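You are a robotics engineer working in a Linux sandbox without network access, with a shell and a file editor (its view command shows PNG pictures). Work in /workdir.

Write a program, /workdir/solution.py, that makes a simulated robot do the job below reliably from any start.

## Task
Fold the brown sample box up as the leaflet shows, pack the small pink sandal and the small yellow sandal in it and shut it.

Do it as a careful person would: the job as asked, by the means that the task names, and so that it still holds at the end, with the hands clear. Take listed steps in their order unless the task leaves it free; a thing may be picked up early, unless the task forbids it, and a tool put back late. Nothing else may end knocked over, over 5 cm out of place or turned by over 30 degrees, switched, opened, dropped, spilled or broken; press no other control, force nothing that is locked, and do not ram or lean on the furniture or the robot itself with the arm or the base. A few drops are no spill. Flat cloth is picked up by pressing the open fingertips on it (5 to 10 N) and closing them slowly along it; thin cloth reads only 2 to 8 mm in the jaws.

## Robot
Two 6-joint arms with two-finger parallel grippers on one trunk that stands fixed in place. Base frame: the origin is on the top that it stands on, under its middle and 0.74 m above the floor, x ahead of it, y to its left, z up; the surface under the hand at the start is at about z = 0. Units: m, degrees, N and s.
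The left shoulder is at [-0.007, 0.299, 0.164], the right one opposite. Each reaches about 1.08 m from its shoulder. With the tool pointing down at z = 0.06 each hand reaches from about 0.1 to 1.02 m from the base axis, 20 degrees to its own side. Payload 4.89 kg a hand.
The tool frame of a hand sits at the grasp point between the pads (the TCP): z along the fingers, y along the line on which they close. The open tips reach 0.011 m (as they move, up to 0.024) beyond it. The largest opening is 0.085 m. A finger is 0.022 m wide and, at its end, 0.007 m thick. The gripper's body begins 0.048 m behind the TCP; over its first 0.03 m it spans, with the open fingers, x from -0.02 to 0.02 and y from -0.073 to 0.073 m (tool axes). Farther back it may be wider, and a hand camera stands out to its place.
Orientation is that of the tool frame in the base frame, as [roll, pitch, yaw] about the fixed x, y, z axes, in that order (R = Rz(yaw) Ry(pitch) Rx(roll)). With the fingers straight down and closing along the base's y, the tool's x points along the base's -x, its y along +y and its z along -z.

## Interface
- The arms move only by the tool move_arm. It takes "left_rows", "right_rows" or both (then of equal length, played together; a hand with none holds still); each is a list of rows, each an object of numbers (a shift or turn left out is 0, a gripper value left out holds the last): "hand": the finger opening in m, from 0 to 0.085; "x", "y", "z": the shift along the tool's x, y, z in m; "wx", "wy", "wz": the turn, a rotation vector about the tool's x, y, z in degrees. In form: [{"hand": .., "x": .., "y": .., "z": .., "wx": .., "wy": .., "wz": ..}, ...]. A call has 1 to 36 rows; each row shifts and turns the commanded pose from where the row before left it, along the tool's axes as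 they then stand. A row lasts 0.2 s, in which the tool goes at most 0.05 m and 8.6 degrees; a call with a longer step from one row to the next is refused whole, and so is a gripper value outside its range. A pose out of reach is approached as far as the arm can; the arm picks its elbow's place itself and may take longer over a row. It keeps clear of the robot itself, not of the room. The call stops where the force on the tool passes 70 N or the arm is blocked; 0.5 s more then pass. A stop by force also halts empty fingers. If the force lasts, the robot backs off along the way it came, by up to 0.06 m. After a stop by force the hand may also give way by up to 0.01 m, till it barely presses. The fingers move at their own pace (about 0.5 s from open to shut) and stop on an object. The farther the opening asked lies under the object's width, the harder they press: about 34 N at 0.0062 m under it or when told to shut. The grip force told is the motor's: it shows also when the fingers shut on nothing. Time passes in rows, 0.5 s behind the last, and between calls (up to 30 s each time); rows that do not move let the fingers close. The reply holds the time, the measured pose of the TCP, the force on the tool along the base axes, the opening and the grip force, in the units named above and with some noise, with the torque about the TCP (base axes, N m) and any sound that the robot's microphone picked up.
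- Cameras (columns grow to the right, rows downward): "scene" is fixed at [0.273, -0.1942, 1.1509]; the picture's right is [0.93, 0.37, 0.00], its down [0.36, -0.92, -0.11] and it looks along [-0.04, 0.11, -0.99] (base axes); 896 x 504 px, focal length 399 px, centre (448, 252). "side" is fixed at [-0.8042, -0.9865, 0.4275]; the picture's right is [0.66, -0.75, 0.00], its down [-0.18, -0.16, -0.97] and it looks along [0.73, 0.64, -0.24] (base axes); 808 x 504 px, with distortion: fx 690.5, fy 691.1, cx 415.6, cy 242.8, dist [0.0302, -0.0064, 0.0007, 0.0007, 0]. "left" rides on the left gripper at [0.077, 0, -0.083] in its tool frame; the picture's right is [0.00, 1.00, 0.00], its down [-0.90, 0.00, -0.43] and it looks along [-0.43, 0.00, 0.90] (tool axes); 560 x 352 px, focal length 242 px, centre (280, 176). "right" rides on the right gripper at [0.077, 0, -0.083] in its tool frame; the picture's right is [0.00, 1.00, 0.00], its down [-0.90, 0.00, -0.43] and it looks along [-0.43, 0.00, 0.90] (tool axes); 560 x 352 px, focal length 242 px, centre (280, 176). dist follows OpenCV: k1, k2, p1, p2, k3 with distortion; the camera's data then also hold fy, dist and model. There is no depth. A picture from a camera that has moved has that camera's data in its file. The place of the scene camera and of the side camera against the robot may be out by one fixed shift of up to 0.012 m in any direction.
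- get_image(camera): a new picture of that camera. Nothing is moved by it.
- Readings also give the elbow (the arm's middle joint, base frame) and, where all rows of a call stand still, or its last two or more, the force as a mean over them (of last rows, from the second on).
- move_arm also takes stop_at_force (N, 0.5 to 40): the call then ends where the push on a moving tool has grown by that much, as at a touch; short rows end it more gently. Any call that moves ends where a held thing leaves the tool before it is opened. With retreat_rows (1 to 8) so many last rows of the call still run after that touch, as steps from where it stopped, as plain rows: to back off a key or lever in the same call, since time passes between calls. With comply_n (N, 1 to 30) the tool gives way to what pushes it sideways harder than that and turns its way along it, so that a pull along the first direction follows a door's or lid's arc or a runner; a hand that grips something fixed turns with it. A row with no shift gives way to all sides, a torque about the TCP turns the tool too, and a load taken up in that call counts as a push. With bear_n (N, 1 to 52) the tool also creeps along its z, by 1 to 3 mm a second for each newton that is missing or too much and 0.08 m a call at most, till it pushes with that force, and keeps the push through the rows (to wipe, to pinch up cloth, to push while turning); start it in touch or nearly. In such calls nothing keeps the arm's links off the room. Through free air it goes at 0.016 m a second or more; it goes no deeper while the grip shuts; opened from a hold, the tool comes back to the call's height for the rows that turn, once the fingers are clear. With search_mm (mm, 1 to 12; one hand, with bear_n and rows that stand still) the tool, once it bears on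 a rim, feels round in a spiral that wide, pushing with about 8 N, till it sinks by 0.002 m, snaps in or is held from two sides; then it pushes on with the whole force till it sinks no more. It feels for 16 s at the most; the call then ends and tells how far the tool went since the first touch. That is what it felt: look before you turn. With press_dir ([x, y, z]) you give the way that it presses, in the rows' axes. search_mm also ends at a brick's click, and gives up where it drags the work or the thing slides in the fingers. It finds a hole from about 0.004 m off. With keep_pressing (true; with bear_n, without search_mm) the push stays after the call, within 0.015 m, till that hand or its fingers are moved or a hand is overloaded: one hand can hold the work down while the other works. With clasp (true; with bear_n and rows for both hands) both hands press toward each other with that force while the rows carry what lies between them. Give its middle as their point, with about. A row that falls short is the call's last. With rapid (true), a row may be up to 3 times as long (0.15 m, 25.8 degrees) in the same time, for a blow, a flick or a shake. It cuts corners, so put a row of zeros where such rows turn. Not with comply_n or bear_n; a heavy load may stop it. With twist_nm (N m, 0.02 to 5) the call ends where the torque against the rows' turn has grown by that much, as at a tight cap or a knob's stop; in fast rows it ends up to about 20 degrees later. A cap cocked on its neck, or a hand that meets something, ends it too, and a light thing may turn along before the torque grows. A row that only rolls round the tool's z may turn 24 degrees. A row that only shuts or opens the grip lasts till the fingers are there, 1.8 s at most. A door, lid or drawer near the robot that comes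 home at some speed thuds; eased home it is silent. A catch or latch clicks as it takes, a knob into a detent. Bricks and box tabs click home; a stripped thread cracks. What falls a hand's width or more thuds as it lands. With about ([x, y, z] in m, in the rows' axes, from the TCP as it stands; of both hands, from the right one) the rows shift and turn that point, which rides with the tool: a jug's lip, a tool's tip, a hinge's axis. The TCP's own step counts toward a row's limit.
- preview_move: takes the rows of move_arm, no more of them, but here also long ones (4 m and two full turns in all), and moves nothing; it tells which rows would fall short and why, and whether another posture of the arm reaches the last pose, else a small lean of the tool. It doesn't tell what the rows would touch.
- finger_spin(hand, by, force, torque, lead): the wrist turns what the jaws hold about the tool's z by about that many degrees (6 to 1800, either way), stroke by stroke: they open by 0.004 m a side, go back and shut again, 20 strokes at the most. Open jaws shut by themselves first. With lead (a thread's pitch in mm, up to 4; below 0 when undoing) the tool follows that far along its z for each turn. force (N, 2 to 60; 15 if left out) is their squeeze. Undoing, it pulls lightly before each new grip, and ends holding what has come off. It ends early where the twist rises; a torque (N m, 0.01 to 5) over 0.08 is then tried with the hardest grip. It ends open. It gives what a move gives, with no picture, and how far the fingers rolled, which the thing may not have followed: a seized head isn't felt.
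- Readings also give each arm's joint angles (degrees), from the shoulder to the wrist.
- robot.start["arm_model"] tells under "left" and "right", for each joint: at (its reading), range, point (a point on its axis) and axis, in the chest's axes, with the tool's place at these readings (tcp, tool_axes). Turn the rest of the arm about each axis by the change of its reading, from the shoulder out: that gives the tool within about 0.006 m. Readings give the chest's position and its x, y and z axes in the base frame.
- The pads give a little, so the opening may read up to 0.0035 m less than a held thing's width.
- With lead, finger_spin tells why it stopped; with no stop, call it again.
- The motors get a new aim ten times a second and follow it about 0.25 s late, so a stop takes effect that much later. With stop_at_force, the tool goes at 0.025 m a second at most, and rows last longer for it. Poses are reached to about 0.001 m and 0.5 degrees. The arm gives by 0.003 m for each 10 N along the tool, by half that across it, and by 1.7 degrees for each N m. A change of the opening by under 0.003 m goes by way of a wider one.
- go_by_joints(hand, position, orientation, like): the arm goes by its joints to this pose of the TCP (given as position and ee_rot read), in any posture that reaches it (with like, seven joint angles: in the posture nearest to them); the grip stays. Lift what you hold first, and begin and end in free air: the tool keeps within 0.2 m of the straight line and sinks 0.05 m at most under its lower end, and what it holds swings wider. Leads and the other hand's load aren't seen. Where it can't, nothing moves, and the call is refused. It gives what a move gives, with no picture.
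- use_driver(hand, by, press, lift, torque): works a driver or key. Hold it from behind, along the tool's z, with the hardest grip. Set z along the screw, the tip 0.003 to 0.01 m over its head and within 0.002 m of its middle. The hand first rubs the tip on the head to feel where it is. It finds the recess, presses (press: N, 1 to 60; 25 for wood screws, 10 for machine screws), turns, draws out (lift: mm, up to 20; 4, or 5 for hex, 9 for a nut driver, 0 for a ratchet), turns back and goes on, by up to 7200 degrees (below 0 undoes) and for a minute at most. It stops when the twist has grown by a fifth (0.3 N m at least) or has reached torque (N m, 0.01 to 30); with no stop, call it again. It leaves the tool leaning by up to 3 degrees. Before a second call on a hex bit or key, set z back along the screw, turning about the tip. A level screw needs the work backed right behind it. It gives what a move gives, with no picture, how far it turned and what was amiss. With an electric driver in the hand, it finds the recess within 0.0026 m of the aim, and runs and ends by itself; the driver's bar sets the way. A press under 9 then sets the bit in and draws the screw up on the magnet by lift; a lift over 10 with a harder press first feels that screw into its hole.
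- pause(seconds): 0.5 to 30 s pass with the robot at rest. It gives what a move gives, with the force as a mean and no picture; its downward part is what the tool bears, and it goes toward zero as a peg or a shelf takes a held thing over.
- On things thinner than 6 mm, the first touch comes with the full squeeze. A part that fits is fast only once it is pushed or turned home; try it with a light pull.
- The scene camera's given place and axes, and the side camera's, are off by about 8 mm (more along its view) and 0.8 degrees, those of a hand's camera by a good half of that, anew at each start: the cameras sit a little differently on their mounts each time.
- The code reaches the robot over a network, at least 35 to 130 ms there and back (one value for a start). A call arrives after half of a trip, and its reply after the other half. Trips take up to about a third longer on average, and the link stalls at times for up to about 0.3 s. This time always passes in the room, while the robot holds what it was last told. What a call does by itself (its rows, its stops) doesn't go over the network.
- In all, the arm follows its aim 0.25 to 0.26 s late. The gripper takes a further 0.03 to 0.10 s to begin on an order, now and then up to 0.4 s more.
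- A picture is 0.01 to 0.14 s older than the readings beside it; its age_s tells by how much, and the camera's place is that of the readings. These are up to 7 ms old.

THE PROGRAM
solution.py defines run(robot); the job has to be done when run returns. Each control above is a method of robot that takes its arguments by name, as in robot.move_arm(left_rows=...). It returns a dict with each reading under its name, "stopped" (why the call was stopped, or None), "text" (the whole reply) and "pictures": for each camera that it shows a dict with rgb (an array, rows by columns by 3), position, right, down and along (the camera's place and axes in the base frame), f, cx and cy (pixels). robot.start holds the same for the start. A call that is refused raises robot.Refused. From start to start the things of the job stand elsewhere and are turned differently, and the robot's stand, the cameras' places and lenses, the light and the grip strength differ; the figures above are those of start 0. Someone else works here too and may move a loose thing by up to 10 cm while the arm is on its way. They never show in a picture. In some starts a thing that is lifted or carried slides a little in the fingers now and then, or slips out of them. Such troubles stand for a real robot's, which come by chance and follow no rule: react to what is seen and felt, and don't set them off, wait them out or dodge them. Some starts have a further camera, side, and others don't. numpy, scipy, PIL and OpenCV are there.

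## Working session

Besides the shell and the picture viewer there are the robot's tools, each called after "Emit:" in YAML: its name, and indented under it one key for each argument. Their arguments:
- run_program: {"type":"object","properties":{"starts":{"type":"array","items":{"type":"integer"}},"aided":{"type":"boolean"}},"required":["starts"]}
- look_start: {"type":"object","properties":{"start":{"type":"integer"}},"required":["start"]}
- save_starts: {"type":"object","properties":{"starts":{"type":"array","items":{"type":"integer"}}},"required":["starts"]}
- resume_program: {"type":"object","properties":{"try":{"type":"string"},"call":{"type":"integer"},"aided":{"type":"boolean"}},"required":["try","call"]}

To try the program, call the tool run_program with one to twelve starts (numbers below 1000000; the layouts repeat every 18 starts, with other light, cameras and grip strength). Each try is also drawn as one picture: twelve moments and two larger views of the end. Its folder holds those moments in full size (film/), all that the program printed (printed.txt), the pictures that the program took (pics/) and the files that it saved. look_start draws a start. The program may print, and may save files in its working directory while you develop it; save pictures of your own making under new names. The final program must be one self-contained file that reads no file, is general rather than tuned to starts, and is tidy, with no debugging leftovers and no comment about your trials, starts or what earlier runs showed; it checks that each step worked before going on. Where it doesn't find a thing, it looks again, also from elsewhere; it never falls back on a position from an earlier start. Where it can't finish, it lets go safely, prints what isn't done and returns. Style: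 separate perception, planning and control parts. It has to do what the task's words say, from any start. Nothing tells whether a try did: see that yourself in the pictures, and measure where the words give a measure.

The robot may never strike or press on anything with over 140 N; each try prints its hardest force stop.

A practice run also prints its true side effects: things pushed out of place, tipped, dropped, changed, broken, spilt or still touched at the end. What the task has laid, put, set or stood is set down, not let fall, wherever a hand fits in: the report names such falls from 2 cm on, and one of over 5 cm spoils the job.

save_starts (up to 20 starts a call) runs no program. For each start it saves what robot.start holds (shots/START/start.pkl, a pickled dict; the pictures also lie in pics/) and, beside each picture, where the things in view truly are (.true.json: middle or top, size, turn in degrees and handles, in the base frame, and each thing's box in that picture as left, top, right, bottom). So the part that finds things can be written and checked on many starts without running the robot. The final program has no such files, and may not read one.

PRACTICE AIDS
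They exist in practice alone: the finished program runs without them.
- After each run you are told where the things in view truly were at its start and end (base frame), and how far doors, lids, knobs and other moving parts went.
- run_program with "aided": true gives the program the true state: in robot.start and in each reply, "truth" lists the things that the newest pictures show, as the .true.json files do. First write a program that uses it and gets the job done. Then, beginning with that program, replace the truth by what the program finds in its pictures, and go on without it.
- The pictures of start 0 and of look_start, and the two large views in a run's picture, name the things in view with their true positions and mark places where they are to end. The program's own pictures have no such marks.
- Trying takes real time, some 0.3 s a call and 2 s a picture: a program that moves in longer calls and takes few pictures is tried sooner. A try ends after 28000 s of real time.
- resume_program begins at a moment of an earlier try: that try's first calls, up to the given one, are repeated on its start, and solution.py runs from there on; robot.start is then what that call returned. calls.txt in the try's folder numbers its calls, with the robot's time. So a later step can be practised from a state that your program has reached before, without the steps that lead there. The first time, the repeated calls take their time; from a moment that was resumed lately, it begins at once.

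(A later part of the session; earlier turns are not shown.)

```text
truly, at the end (base frame, m): brown sample box middle [0.19, -0.127, 0.002], turned -143.0 degrees; small pink sandal middle [0.216, -0.104, 0.018], turned 126.0 degrees; brown sample box inside top [0.191, -0.128, 0.003], turned -143.0 degrees; small yellow sandal middle [0.16, -0.148, 0.018], turned 127.0 degrees; brown sample box wall top middle [0.139, -0.06, 0.06], turned to 82.3 degrees (shut 90.0, open 0.0); brown sample box lid middle [0.194, -0.132, 0.06], turned to 91.7 degrees (shut 90.0, open 0.0); brown sample box front wall middle [0.137, -0.058, 0.031], turned to 89.6 degrees (shut 90.0, open 0.0); brown sample box lid flap middle [0.144, -0.067, 0.036], turned to 88.1 degrees (shut 90.0, open 0.0); brown sample box inner wall middle [0.141, -0.064, 0.032], turned to 96.9 degrees (shut 90.0, open 0.0); brown sample box back wall middle [0.243, -0.196, 0.031], turned to 88.0 degrees (shut 90.0, open 0.0); brown sample box left front ear middle [0.196, -0.017, 0.031], turned to 89.6 degrees (shut 90.0, open 0.0); brown sample box left lid wing middle [0.269, -0.07, 0.037], turned to 89.4 degrees (shut 90.0, open 0.0); brown sample box right front ear middle [0.082, -0.105, 0.031], turned to 89.6 degrees (shut 90.0, open 0.0); brown sample box right back ear middle [0.183, -0.236, 0.031], turned to 91.4 degrees (shut 90.0, open 0.0); brown sample box left side middle [0.271, -0.065, 0.031], turned to 89.9 degrees (shut 90.0, open 0.0); brown sample box right lid wing middle [0.116, -0.188, 0.037], turned to 92.2 degrees (shut 90.0, open 0.0)
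truly, parts that move: brown sample box left front ear turns from 90 (shut) to 0 (open) degrees: -0 at the start, -78.8 to 159.9 on the way, 89.6 at the end; brown sample box left side turns from 90 (shut) to 0 (open) degrees: 0 at the start, 0 to 161.9 on the way, 89.9 at the end; brown sample box front wall turns from 90 (shut) to 0 (open) degrees: -0 at the start, -4.6 to 90.4 on the way, 89.6 at the end; brown sample box wall top turns from 90 (shut) to 0 (open) degrees: -0 at the start, -0.6 to 83.3 on the way, 82.3 at the end; brown sample box right side turns from 90 (shut) to 0 (open) degrees: 0 at the start, 0 to 162.1 on the way, 88.9 at the end; brown sample box back wall turns from 90 (shut) to 0 (open) degrees: -0 at the start, -3.9 to 90.5 on the way, 88 at the end; brown sample box inner wall turns from 90 (shut) to 0 (open) degrees: -0 at the start, -0 to 123.3 on the way, 96.9 at the end; brown sample box right front ear turns from 90 (shut) to 0 (open) degrees: -0 at the start, -78.9 to 160.5 on the way, 89.6 at the end
The box is folded, packed and shut.

start 65: the program ran to its end; ended at 659 s after 368 calls; force stops 0; side effects: none; picture: runs/095_start65/film.png
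truly, at the start (base frame, m): brown sample box middle [0.179, -0.223, 0.002], turned -166.0 degrees; small pink sandal middle [0.042, 0.202, 0.015], turned -178.0 degrees; brown sample box inside top [0.18, -0.225, 0.003], turned -166.0 degrees; small yellow sandal middle [0.196, 0.082, 0.015], turned 2.0 degrees; grey t-shirt middle [0.43, -0.019, 0.047]; brown sample box left front ear middle [0.28, -0.083, 0.002], turned to -0.0 degrees (shut 90.0, open 0.0); brown sample box left side middle [0.306, -0.192, 0.002], turned to 0.0 degrees (shut 90.0, open 0.0); box leaflet middle [0.596, -0.331, 0.133], turned -88.0 degrees; brown sample box left lid wing middle [0.35, -0.418, 0.002], turned to 0.0 degrees (shut 90.0, open 0.0); brown sample box lid flap middle [0.258, -0.546, 0.002], turned to 0.0 degrees (shut 90.0, open 0.0); jewel stud middle [0.438, 0.234, 0.022], turned 0.0 degrees; brown sample box left back ear middle [0.333, -0.302, 0.002], turned to 0.0 degrees (shut 90.0, open 0.0); brown sample box lid middle [0.233, -0.443, 0.002], turned to 0.0 degrees (shut 90.0, open 0.0); folded teal t-shirt middle [0.467, -0.724, 0.029], turned -89.0 degrees; folded teal t-shirt middle [0.484, -0.719, 0.009], turned -91.0 degrees; bent shank middle [0.257, 0.212, 0.035], turned 0.0 degrees
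truly, at the end (base frame, m): brown sample box middle [0.19, -0.131, 0.002], turned -144.0 degrees; small pink sandal middle [0.217, -0.112, 0.018], turned 126.0 degrees; brown sample box inside top [0.191, -0.132, 0.003], turned -144.0 degrees; small yellow sandal middle [0.163, -0.151, 0.018], turned -54.0 degrees; brown sample box wall top middle [0.141, -0.064, 0.06], turned to 82.8 degrees (shut 90.0, open 0.0); brown sample box lid middle [0.194, -0.137, 0.059], turned to 92.6 degrees (shut 90.0, open 0.0); brown sample box back wall middle [0.242, -0.201, 0.031], turned to 87.9 degrees (shut 90.0, open 0.0); brown sample box front wall middle [0.139, -0.061, 0.031], turned to 89.6 degrees (shut 90.0, open 0.0); brown sample box inner wall middle [0.143, -0.067, 0.032], turned to 96.4 degrees (shut 90.0, open 0.0); brown sample box lid flap middle [0.146, -0.07, 0.034], turned to 87.2 degrees (shut 90.0, open 0.0); brown sample box left back ear middle [0.298, -0.155, 0.03], turned to 89.5 degrees (shut 90.0, open 0.0); brown sample box left front ear middle [0.199, -0.021, 0.03], turned to 89.6 degrees (shut 90.0, open 0.0); brown sample box left lid wing middle [0.27, -0.077, 0.036], turned to 90.4 degrees (shut 90.0, open 0.0); brown sample box right back ear middle [0.181, -0.241, 0.031], turned to 89.7 degrees (shut 90.0, open 0.0); brown sample box right front ear middle [0.082, -0.106, 0.031], turned to 89.6 degrees (shut 90.0, open 0.0); brown sample box left side middle [0.272, -0.071, 0.031], turned to 90.2 degrees (shut 90.0, open 0.0)
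truly, parts that move: brown sample box left front ear turns from 90 (shut) to 0 (open) degrees: -0 at the start, -78.6 to 160.2 on the way, 89.6 at the end; brown sample box left side turns from 90 (shut) to 0 (open) degrees: 0 at the start, 0 to 161.4 on the way, 90.2 at the end; brown sample box left lid wing turns from 90 (shut) to 0 (open) degrees: 0 at the start, 0 to 172 on the way, 90.4 at the end; brown sample box lid flap turns from 90 (shut) to 0 (open) degrees: 0 at the start, -0.1 to 124.3 on the way, 87.2 at the end; brown sample box left back ear turns from 90 (shut) to 0 (open) degrees: 0 at the start, -78.5 to 159.6 on the way, 89.5 at the end; brown sample box lid turns from 90 (shut) to 0 (open) degrees: 0 at the start, -0.5 to 92.6 on the way, 92.6 at the end; brown sample box front wall turns from 90 (shut) to 0 (open) degrees: -0 at the start, -5.1 to 90.5 on the way, 89.6 at the end; brown sample box wall top turns from 90 (shut) to 0 (open) degrees: -0 at the start, -0.5 to 83.8 on the way, 82.8 at the end
The box is folded, packed and shut.

start 66: the program ran to its end; ended at 658 s after 414 calls; force stops 0; side effects: none; picture: runs/095_start66/film.png
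truly, at the start (base frame, m): brown sample box middle [0.148, -0.155, 0.002], turned -176.0 degrees; small pink sandal middle [0.216, 0.194, 0.015], turned 172.0 degrees; brown sample box inside top [0.148, -0.157, 0.003], turned -176.0 degrees; small yellow sandal middle [0.211, 0.113, 0.015], turned 2.0 degrees; box leaflet middle [0.638, -0.274, 0.133], turned -90.0 degrees; grey t-shirt middle [0.43, 0.031, 0.047]; low glitter strap middle [0.524, 0.352, 0.025], turned 0.0 degrees; jewel stud middle [0.438, 0.284, 0.022], turned 0.0 degrees; tall silver strap middle [0.47, 0.352, 0.034], turned 0.0 degrees; padded heel pin middle [0.498, 0.436, 0.033], turned 0.0 degrees; brown sample box left lid wing middle [0.285, -0.375, 0.002], turned to 0.0 degrees (shut 90.0, open 0.0); right footbed middle [0.311, 0.344, 0.033], turned 0.0 degrees; bent shank middle [0.258, 0.262, 0.035], turned 0.0 degrees; brown sample box left back ear middle [0.287, -0.257, 0.002], turned to 0.0 degrees (shut 90.0, open 0.0); folded teal t-shirt middle [0.467, -0.674, 0.029], turned -89.0 degrees; folded teal t-shirt middle [0.484, -0.669, 0.009], turned -91.0 degrees
truly, at the end (base frame, m): brown sample box middle [0.19, -0.131, 0.002], turned -143.0 degrees; small pink sandal middle [0.216, -0.108, 0.018], turned 126.0 degrees; brown sample box inside top [0.191, -0.132, 0.003], turned -143.0 degrees; small yellow sandal middle [0.164, -0.152, 0.018], turned -53.0 degrees; brown sample box wall top middle [0.14, -0.064, 0.06], turned to 83.4 degrees (shut 90.0, open 0.0); brown sample box lid middle [0.194, -0.136, 0.057], turned to 93.9 degrees (shut 90.0, open 0.0); brown sample box back wall middle [0.243, -0.201, 0.031], turned to 87.9 degrees (shut 90.0, open 0.0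); brown sample box front wall middle [0.138, -0.061, 0.031], turned to 89.6 degrees (shut 90.0, open 0.0); brown sample box inner wall middle [0.142, -0.067, 0.032], turned to 95.9 degrees (shut 90.0, open 0.0); brown sample box lid flap middle [0.145, -0.071, 0.03], turned to 86.0 degrees (shut 90.0, open 0.0); brown sample box left back ear middle [0.298, -0.154, 0.031], turned to 89.5 degrees (shut 90.0, open 0.0); brown sample box left front ear middle [0.198, -0.021, 0.031], turned to 89.6 degrees (shut 90.0, open 0.0); brown sample box left lid wing middle [0.27, -0.076, 0.034], turned to 89.9 degrees (shut 90.0, open 0.0); brown sample box left side middle [0.271, -0.07, 0.031], turned to 90.0 degrees (shut 90.0, open 0.0); brown sample box right side middle [0.109, -0.192, 0.031], turned to 89.6 degrees (shut 90.0, open 0.0); grey t-shirt middle [0.43, 0.031, 0.047]
truly, parts that move: brown sample box left lid wing turns from 90 (shut) to 0 (open) degrees: 0 at the start, 0 to 172 on the way, 89.9 at the end; brown sample box left back ear turns from 90 (shut) to 0 (open) degrees: 0 at the start, -78.8 to 159.8 on the way, 89.5 at the end; brown sample box front wall turns from 90 (shut) to 0 (open) degrees: -0 at the start, -4.3 to 90.5 on the way, 89.6 at the end; brown sample box left side turns from 90 (shut) to 0 (open) degrees: 0 at the start, 0 to 161.5 on the way, 90 at the end; brown sample box wall top turns from 90 (shut) to 0 (open) degrees: -0 at the start, -0.7 to 83.5 on the way, 83.4 at the end; brown sample box back wall turns from 90 (shut) to 0 (open) degrees: -0 at the start, -4.7 to 90.5 on the way, 87.9 at the end; brown sample box right side turns from 90 (shut) to 0 (open) degrees: 0 at the start, 0 to 162.3 on the way, 89.6 at the end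; brown sample box left front ear turns from 90 (shut) to 0 (open) degrees: -0 at the start, -78.8 to 159.6 on the way, 89.6 at the end
Trouble with the step 'pack the yellow sandal': the jaws missed the yellow sandal or lost it
Trouble with the step 'pack the yellow sandal': the jaws missed the yellow sandal or lost it
The box is folded, packed and shut.

start 67: the program ran to its end; ended at 82 s after 52 calls; force stops 0; side effects: none; picture: runs/095_start67/film.png
truly, at the start (base frame, m): brown sample box middle [0.231, -0.195, 0.002], turned -179.0 degrees; small pink sandal middle [0.104, 0.17, 0.015], turned -73.0 degrees; brown sample box inside top [0.231, -0.197, 0.004], turned -179.0 degrees; small yellow sandal middle [0.133, 0.05, 0.015], turned 0.0 degrees; grey t-shirt middle [0.43, -0.019, 0.048]; brown sample box left lid wing middle [0.354, -0.424, 0.002], turned to -0.0 degrees (shut 90.0, open 0.0); brown sample box left front ear middle [0.36, -0.081, 0.003], turned to 0.4 degrees (shut 90.0, open 0.0); brown sample box left side middle [0.362, -0.194, 0.002], turned to 0.0 degrees (shut 90.0, open 0.0); box leaflet middle [0.627, -0.297, 0.133], turned -85.0 degrees; folded teal t-shirt middle [0.467, -0.724, 0.029], turned -89.0 degrees; brown sample box left back ear middle [0.363, -0.306, 0.002], turned to 0.2 degrees (shut 90.0, open 0.0); brown sample box lid flap middle [0.235, -0.528, 0.002], turned to -0.0 degrees (shut 90.0, open 0.0); folded teal t-shirt middle [0.484, -0.719, 0.009], turned -91.0 degrees; brown sample box lid middle [0.234, -0.422, 0.002], turned to 0.1 degrees (shut 90.0, open 0.0); brown sample box wall top middle [0.229, -0.047, 0.003], turned to 0.1 degrees (shut 90.0, open 0.0); brown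 sample box inner wall middle [0.229, -0.015, 0.003], turned to 0.0 degrees (shut 90.0, open 0.0)
truly, at the end (base frame, m): brown sample box middle [0.231, -0.195, 0.002], turned -179.0 degrees; small pink sandal middle [0.104, 0.17, 0.015], turned -73.0 degrees; brown sample box inside top [0.231, -0.197, 0.004], turned -179.0 degrees; small yellow sandal middle [0.224, 0.141, 0.015], turned -179.0 degrees; bent shank middle [0.257, 0.212, 0.035], turned 0.0 degrees; brown sample box inner wall middle [0.229, -0.015, 0.003], turned to 0.0 degrees (shut 90.0, open 0.0); right footbed middle [0.311, 0.294, 0.033], turned 0.0 degrees; brown sample box wall top middle [0.229, -0.047, 0.003], turned to 0.1 degrees (shut 90.0, open 0.0); brown sample box front wall middle [0.23, -0.08, 0.003], turned to 0.3 degrees (shut 90.0, open 0.0); brown sample box right front ear middle [0.099, -0.084, 0.003], turned to -0.0 degrees (shut 90.0, open 0.0); jewel stud middle [0.438, 0.234, 0.022], turned 0.0 degrees; right slotted sole middle [0.311, 0.405, 0.033], turned 0.0 degrees; grey t-shirt middle [0.43, -0.019, 0.048]; tall silver strap middle [0.47, 0.302, 0.034], turned 0.0 degrees; brown sample box left front ear middle [0.36, -0.081, 0.003], turned to 0.4 degrees (shut 90.0, open 0.0); padded heel pin middle [0.498, 0.386, 0.033], turned 0.0 degrees
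truly, parts that move: brown sample box left lid wing turns from 90 (shut) to 0 (open) degrees: -0 at the start, -0 to -0 on the way, -0 at the end; brown sample box left front ear turns from 90 (shut) to 0 (open) degrees: 0.4 at the start, 0.4 to 0.4 on the way, 0.4 at the end; brown sample box left side turns from 90 (shut) to 0 (open) degrees: 0 at the start, 0 to 0 on the way, 0 at the end; brown sample box left back ear turns from 90 (shut) to 0 (open) degrees: 0.2 at the start, 0.2 to 0.2 on the way, 0.2 at the end; brown sample box lid flap turns from 90 (shut) to 0 (open) degrees: -0 at the start, -0 to -0 on the way, -0 at the end; brown sample box lid turns from 90 (shut) to 0 (open) degrees: 0.1 at the start, 0.1 to 0.1 on the way, 0.1 at the end; brown sample box wall top turns from 90 (shut) to 0 (open) degrees: 0.1 at the start, 0.1 to 0.1 on the way, 0.1 at the end; brown sample box inner wall turns from 90 (shut) to 0 (open) degrees: 0 at the start, 0 to 0 on the way, 0 at the end
Trouble with the step 'pull the blank clear': no room to slide the blank
Trouble with the step 'pull the blank clear': no room to slide the blank
Trouble with the step 'pull the blank clear': no room to slide the blank
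Trouble with the step 'pull the blank clear': no room to slide the blank
Trouble with the step 'pull the blank clear': no room to slide the blank
Not done: pull the blank clear, and the steps after it.

start 74: the program ran to its end; ended at 697 s after 396 calls; force stops 0; side effects: none; picture: runs/095_start74/film.png
truly, at the start (base frame, m): brown sample box middle [0.231, -0.219, 0.002], turned -142.0 degrees; small pink sandal middle [0.132, 0.197, 0.015], turned 99.0 degrees; brown sample box inside top [0.232, -0.221, 0.003], turned -142.0 degrees; small yellow sandal middle [0.154, 0.043, 0.015], turned -4.0 degrees; grey t-shirt middle [0.43, -0.019, 0.047]; box leaflet middle [0.614, -0.329, 0.133], turned -86.0 degrees; brown sample box lid flap middle [0.434, -0.482, 0.002], turned to 0.0 degrees (shut 90.0, open 0.0); brown sample box left side middle [0.334, -0.139, 0.002], turned to 0.0 degrees (shut 90.0, open 0.0); brown sample box lid middle [0.37, -0.398, 0.002], turned to 0.0 degrees (shut 90.0, open 0.0); brown sample box left lid wing middle [0.466, -0.328, 0.002], turned to 0.0 degrees (shut 90.0, open 0.0); folded teal t-shirt middle [0.467, -0.724, 0.029], turned -89.0 degrees; brown sample box left front ear middle [0.265, -0.05, 0.002], turned to -0.0 degrees (shut 90.0, open 0.0); jewel stud middle [0.438, 0.234, 0.022], turned 0.0 degrees; brown sample box left back ear middle [0.403, -0.228, 0.002], turned to 0.0 degrees (shut 90.0, open 0.0); folded teal t-shirt middle [0.484, -0.719, 0.009], turned -91.0 degrees; brown sample box right lid wing middle [0.277, -0.474, 0.002], turned to 0.0 degrees (shut 90.0, open 0.0)
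truly, at the end (base frame, m): brown sample box middle [0.19, -0.132, 0.002], turned -143.0 degrees; small pink sandal middle [0.166, -0.151, 0.018], turned -54.0 degrees; brown sample box inside top [0.191, -0.133, 0.003], turned -143.0 degrees; small yellow sandal middle [0.219, -0.11, 0.018], turned 125.0 degrees; brown sample box wall top middle [0.14, -0.065, 0.06], turned to 81.2 degrees (shut 90.0, open 0.0); brown sample box lid middle [0.195, -0.138, 0.057], turned to 93.5 degrees (shut 90.0, open 0.0); brown sample box back wall middle [0.243, -0.202, 0.031], turned to 87.9 degrees (shut 90.0, open 0.0); brown sample box front wall middle [0.138, -0.062, 0.031], turned to 89.6 degrees (shut 90.0, open 0.0); brown sample box inner wall middle [0.143, -0.068, 0.032], turned to 98.0 degrees (shut 90.0, open 0.0); brown sample box left back ear middle [0.298, -0.156, 0.031], turned to 89.5 degrees (shut 90.0, open 0.0); brown sample box lid flap middle [0.145, -0.072, 0.031], turned to 86.4 degrees (shut 90.0, open 0.0); brown sample box left front ear middle [0.198, -0.022, 0.031], turned to 89.6 degrees (shut 90.0, open 0.0); brown sample box left lid wing middle [0.27, -0.077, 0.035], turned to 90.0 degrees (shut 90.0, open 0.0); brown sample box right back ear middle [0.182, -0.242, 0.031], turned to 89.8 degrees (shut 90.0, open 0.0); brown sample box left side middle [0.272, -0.071, 0.031], turned to 90.0 degrees (shut 90.0, open 0.0); brown sample box right front ear middle [0.082, -0.108, 0.031], turned to 89.6 degrees (shut 90.0, open 0.0)
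truly, parts that move: brown sample box lid flap turns from 90 (shut) to 0 (open) degrees: 0 at the start, -0.1 to 125.5 on the way, 86.4 at the end; brown sample box left side turns from 90 (shut) to 0 (open) degrees: 0 at the start, 0 to 161.7 on the way, 90 at the end; brown sample box lid turns from 90 (shut) to 0 (open) degrees: 0 at the start, -2 to 93.5 on the way, 93.5 at the end; brown sample box left lid wing turns from 90 (shut) to 0 (open) degrees: 0 at the start, 0 to 172 on the way, 90 at the end; brown sample box left front ear turns from 90 (shut) to 0 (open) degrees: -0 at the start, -78.8 to 160.5 on the way, 89.6 at the end; brown sample box left back ear turns from 90 (shut) to 0 (open) degrees: 0 at the start, -78.9 to 160.5 on the way, 89.5 at the end; brown sample box right lid wing turns from 90 (shut) to 0 (open) degrees: 0 at the start, 0 to 172 on the way, 92.5 at the end; brown sample box front wall turns from 90 (shut) to 0 (open) degrees: -0 at the start, -4 to 90.5 on the way, 89.6 at the end
The box is folded, packed and shut.

start 75: the program ran to its end; ended at 634 s after 373 calls; force stops 0; side effects: none; picture: runs/095_start75/film.png
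truly, at the start (base frame, m): brown sample box middle [0.137, -0.218, 0.002], turned 159.0 degrees; small pink sandal middle [0.102, 0.17, 0.015], turned -8.0 degrees; brown sample box inside top [0.136, -0.22, 0.003], turned 159.0 degrees; small yellow sandal middle [0.138, 0.055, 0.015], turned -23.0 degrees; grey t-shirt middle [0.43, -0.019, 0.047]; folded teal t-shirt middle [0.467, -0.724, 0.029], turned -89.0 degrees; box leaflet middle [0.645, -0.304, 0.133], turned -92.0 degrees; folded teal t-shirt middle [0.484, -0.719, 0.009], turned -91.0 degrees; brown sample box left front ear middle [0.299, -0.159, 0.002], turned to -0.0 degrees (shut 90.0, open 0.0); brown sample box left lid wing middle [0.167, -0.476, 0.002], turned to 0.0 degrees (shut 90.0, open 0.0); brown sample box left back ear middle [0.219, -0.37, 0.002], turned to 0.0 degrees (shut 90.0, open 0.0); brown sample box left side middle [0.259, -0.265, 0.002], turned to 0.0 degrees (shut 90.0, open 0.0); blue t-shirt middle [0.125, -0.739, 0.047]; brown sample box inner wall middle [0.201, -0.05, 0.002], turned to -0.0 degrees (shut 90.0, open 0.0); brown sample box wall top middle [0.189, -0.08, 0.002], turned to -0.0 degrees (shut 90.0, open 0.0); brown sample box front wall middle [0.178, -0.11, 0.002], turned to -0.0 degrees (shut 90.0, open 0.0)
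truly, at the end (base frame, m): brown sample box middle [0.192, -0.133, 0.002], turned -143.0 degrees; small pink sandal middle [0.22, -0.112, 0.018], turned -52.0 degrees; small yellow sandal middle [0.168, -0.156, 0.018], turned 127.0 degrees; brown sample box wall top middle [0.141, -0.067, 0.06], turned to 81.7 degrees (shut 90.0, open 0.0); brown sample box lid middle [0.196, -0.139, 0.057], turned to 93.8 degrees (shut 90.0, open 0.0); brown sample box back wall middle [0.245, -0.203, 0.031], turned to 87.9 degrees (shut 90.0, open 0.0); brown sample box front wall middle [0.139, -0.064, 0.031], turned to 89.6 degrees (shut 90.0, open 0.0); brown sample box inner wall middle [0.143, -0.07, 0.032], turned to 97.5 degrees (shut 90.0, open 0.0); brown sample box left back ear middle [0.3, -0.156, 0.031], turned to 89.5 degrees (shut 90.0, open 0.0); brown sample box lid flap middle [0.146, -0.073, 0.03], turned to 86.1 degrees (shut 90.0, open 0.0); brown sample box left front ear middle [0.198, -0.023, 0.031], turned to 89.6 degrees (shut 90.0, open 0.0); brown sample box left lid wing middle [0.271, -0.078, 0.034], turned to 90.1 degrees (shut 90.0, open 0.0); brown sample box right back ear middle [0.185, -0.243, 0.031], turned to 89.8 degrees (shut 90.0, open 0.0); brown sample box left side middle [0.272, -0.071, 0.031], turned to 89.9 degrees (shut 90.0, open 0.0); brown sample box right front ear middle [0.084, -0.111, 0.031], turned to 89.6 degrees (shut 90.0, open 0.0); brown sample box right lid wing middle [0.118, -0.195, 0.034], turned to 91.8 degrees (shut 90.0, open 0.0)
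truly, parts that move: brown sample box left front ear turns from 90 (shut) to 0 (open) degrees: -0 at the start, -78.8 to 160.8 on the way, 89.6 at the end; brown sample box left lid wing turns from 90 (shut) to 0 (open) degrees: 0 at the start, 0 to 172 on the way, 90.1 at the end; brown sample box left back ear turns from 90 (shut) to 0 (open) degrees: 0 at the start, -78.9 to 159.7 on the way, 89.5 at the end; brown sample box left side turns from 90 (shut) to 0 (open) degrees: 0 at the start, 0 to 161.7 on the way, 89.9 at the end; brown sample box inner wall turns from 90 (shut) to 0 (open) degrees: -0 at the start, -0 to 128.1 on the way, 97.5 at the end; brown sample box wall top turns from 90 (shut) to 0 (open) degrees: -0 at the start, -0.6 to 81.7 on the way, 81.7 at the end; brown sample box front wall turns from 90 (shut) to 0 (open) degrees: -0 at the start, -5.3 to 90.5 on the way, 89.6 at the end; brown sample box back wall turns from 90 (shut) to 0 (open) degrees: -0 at the start, -4.7 to 90.6 on the way, 87.9 at the end
The box is folded, packed and shut.
```

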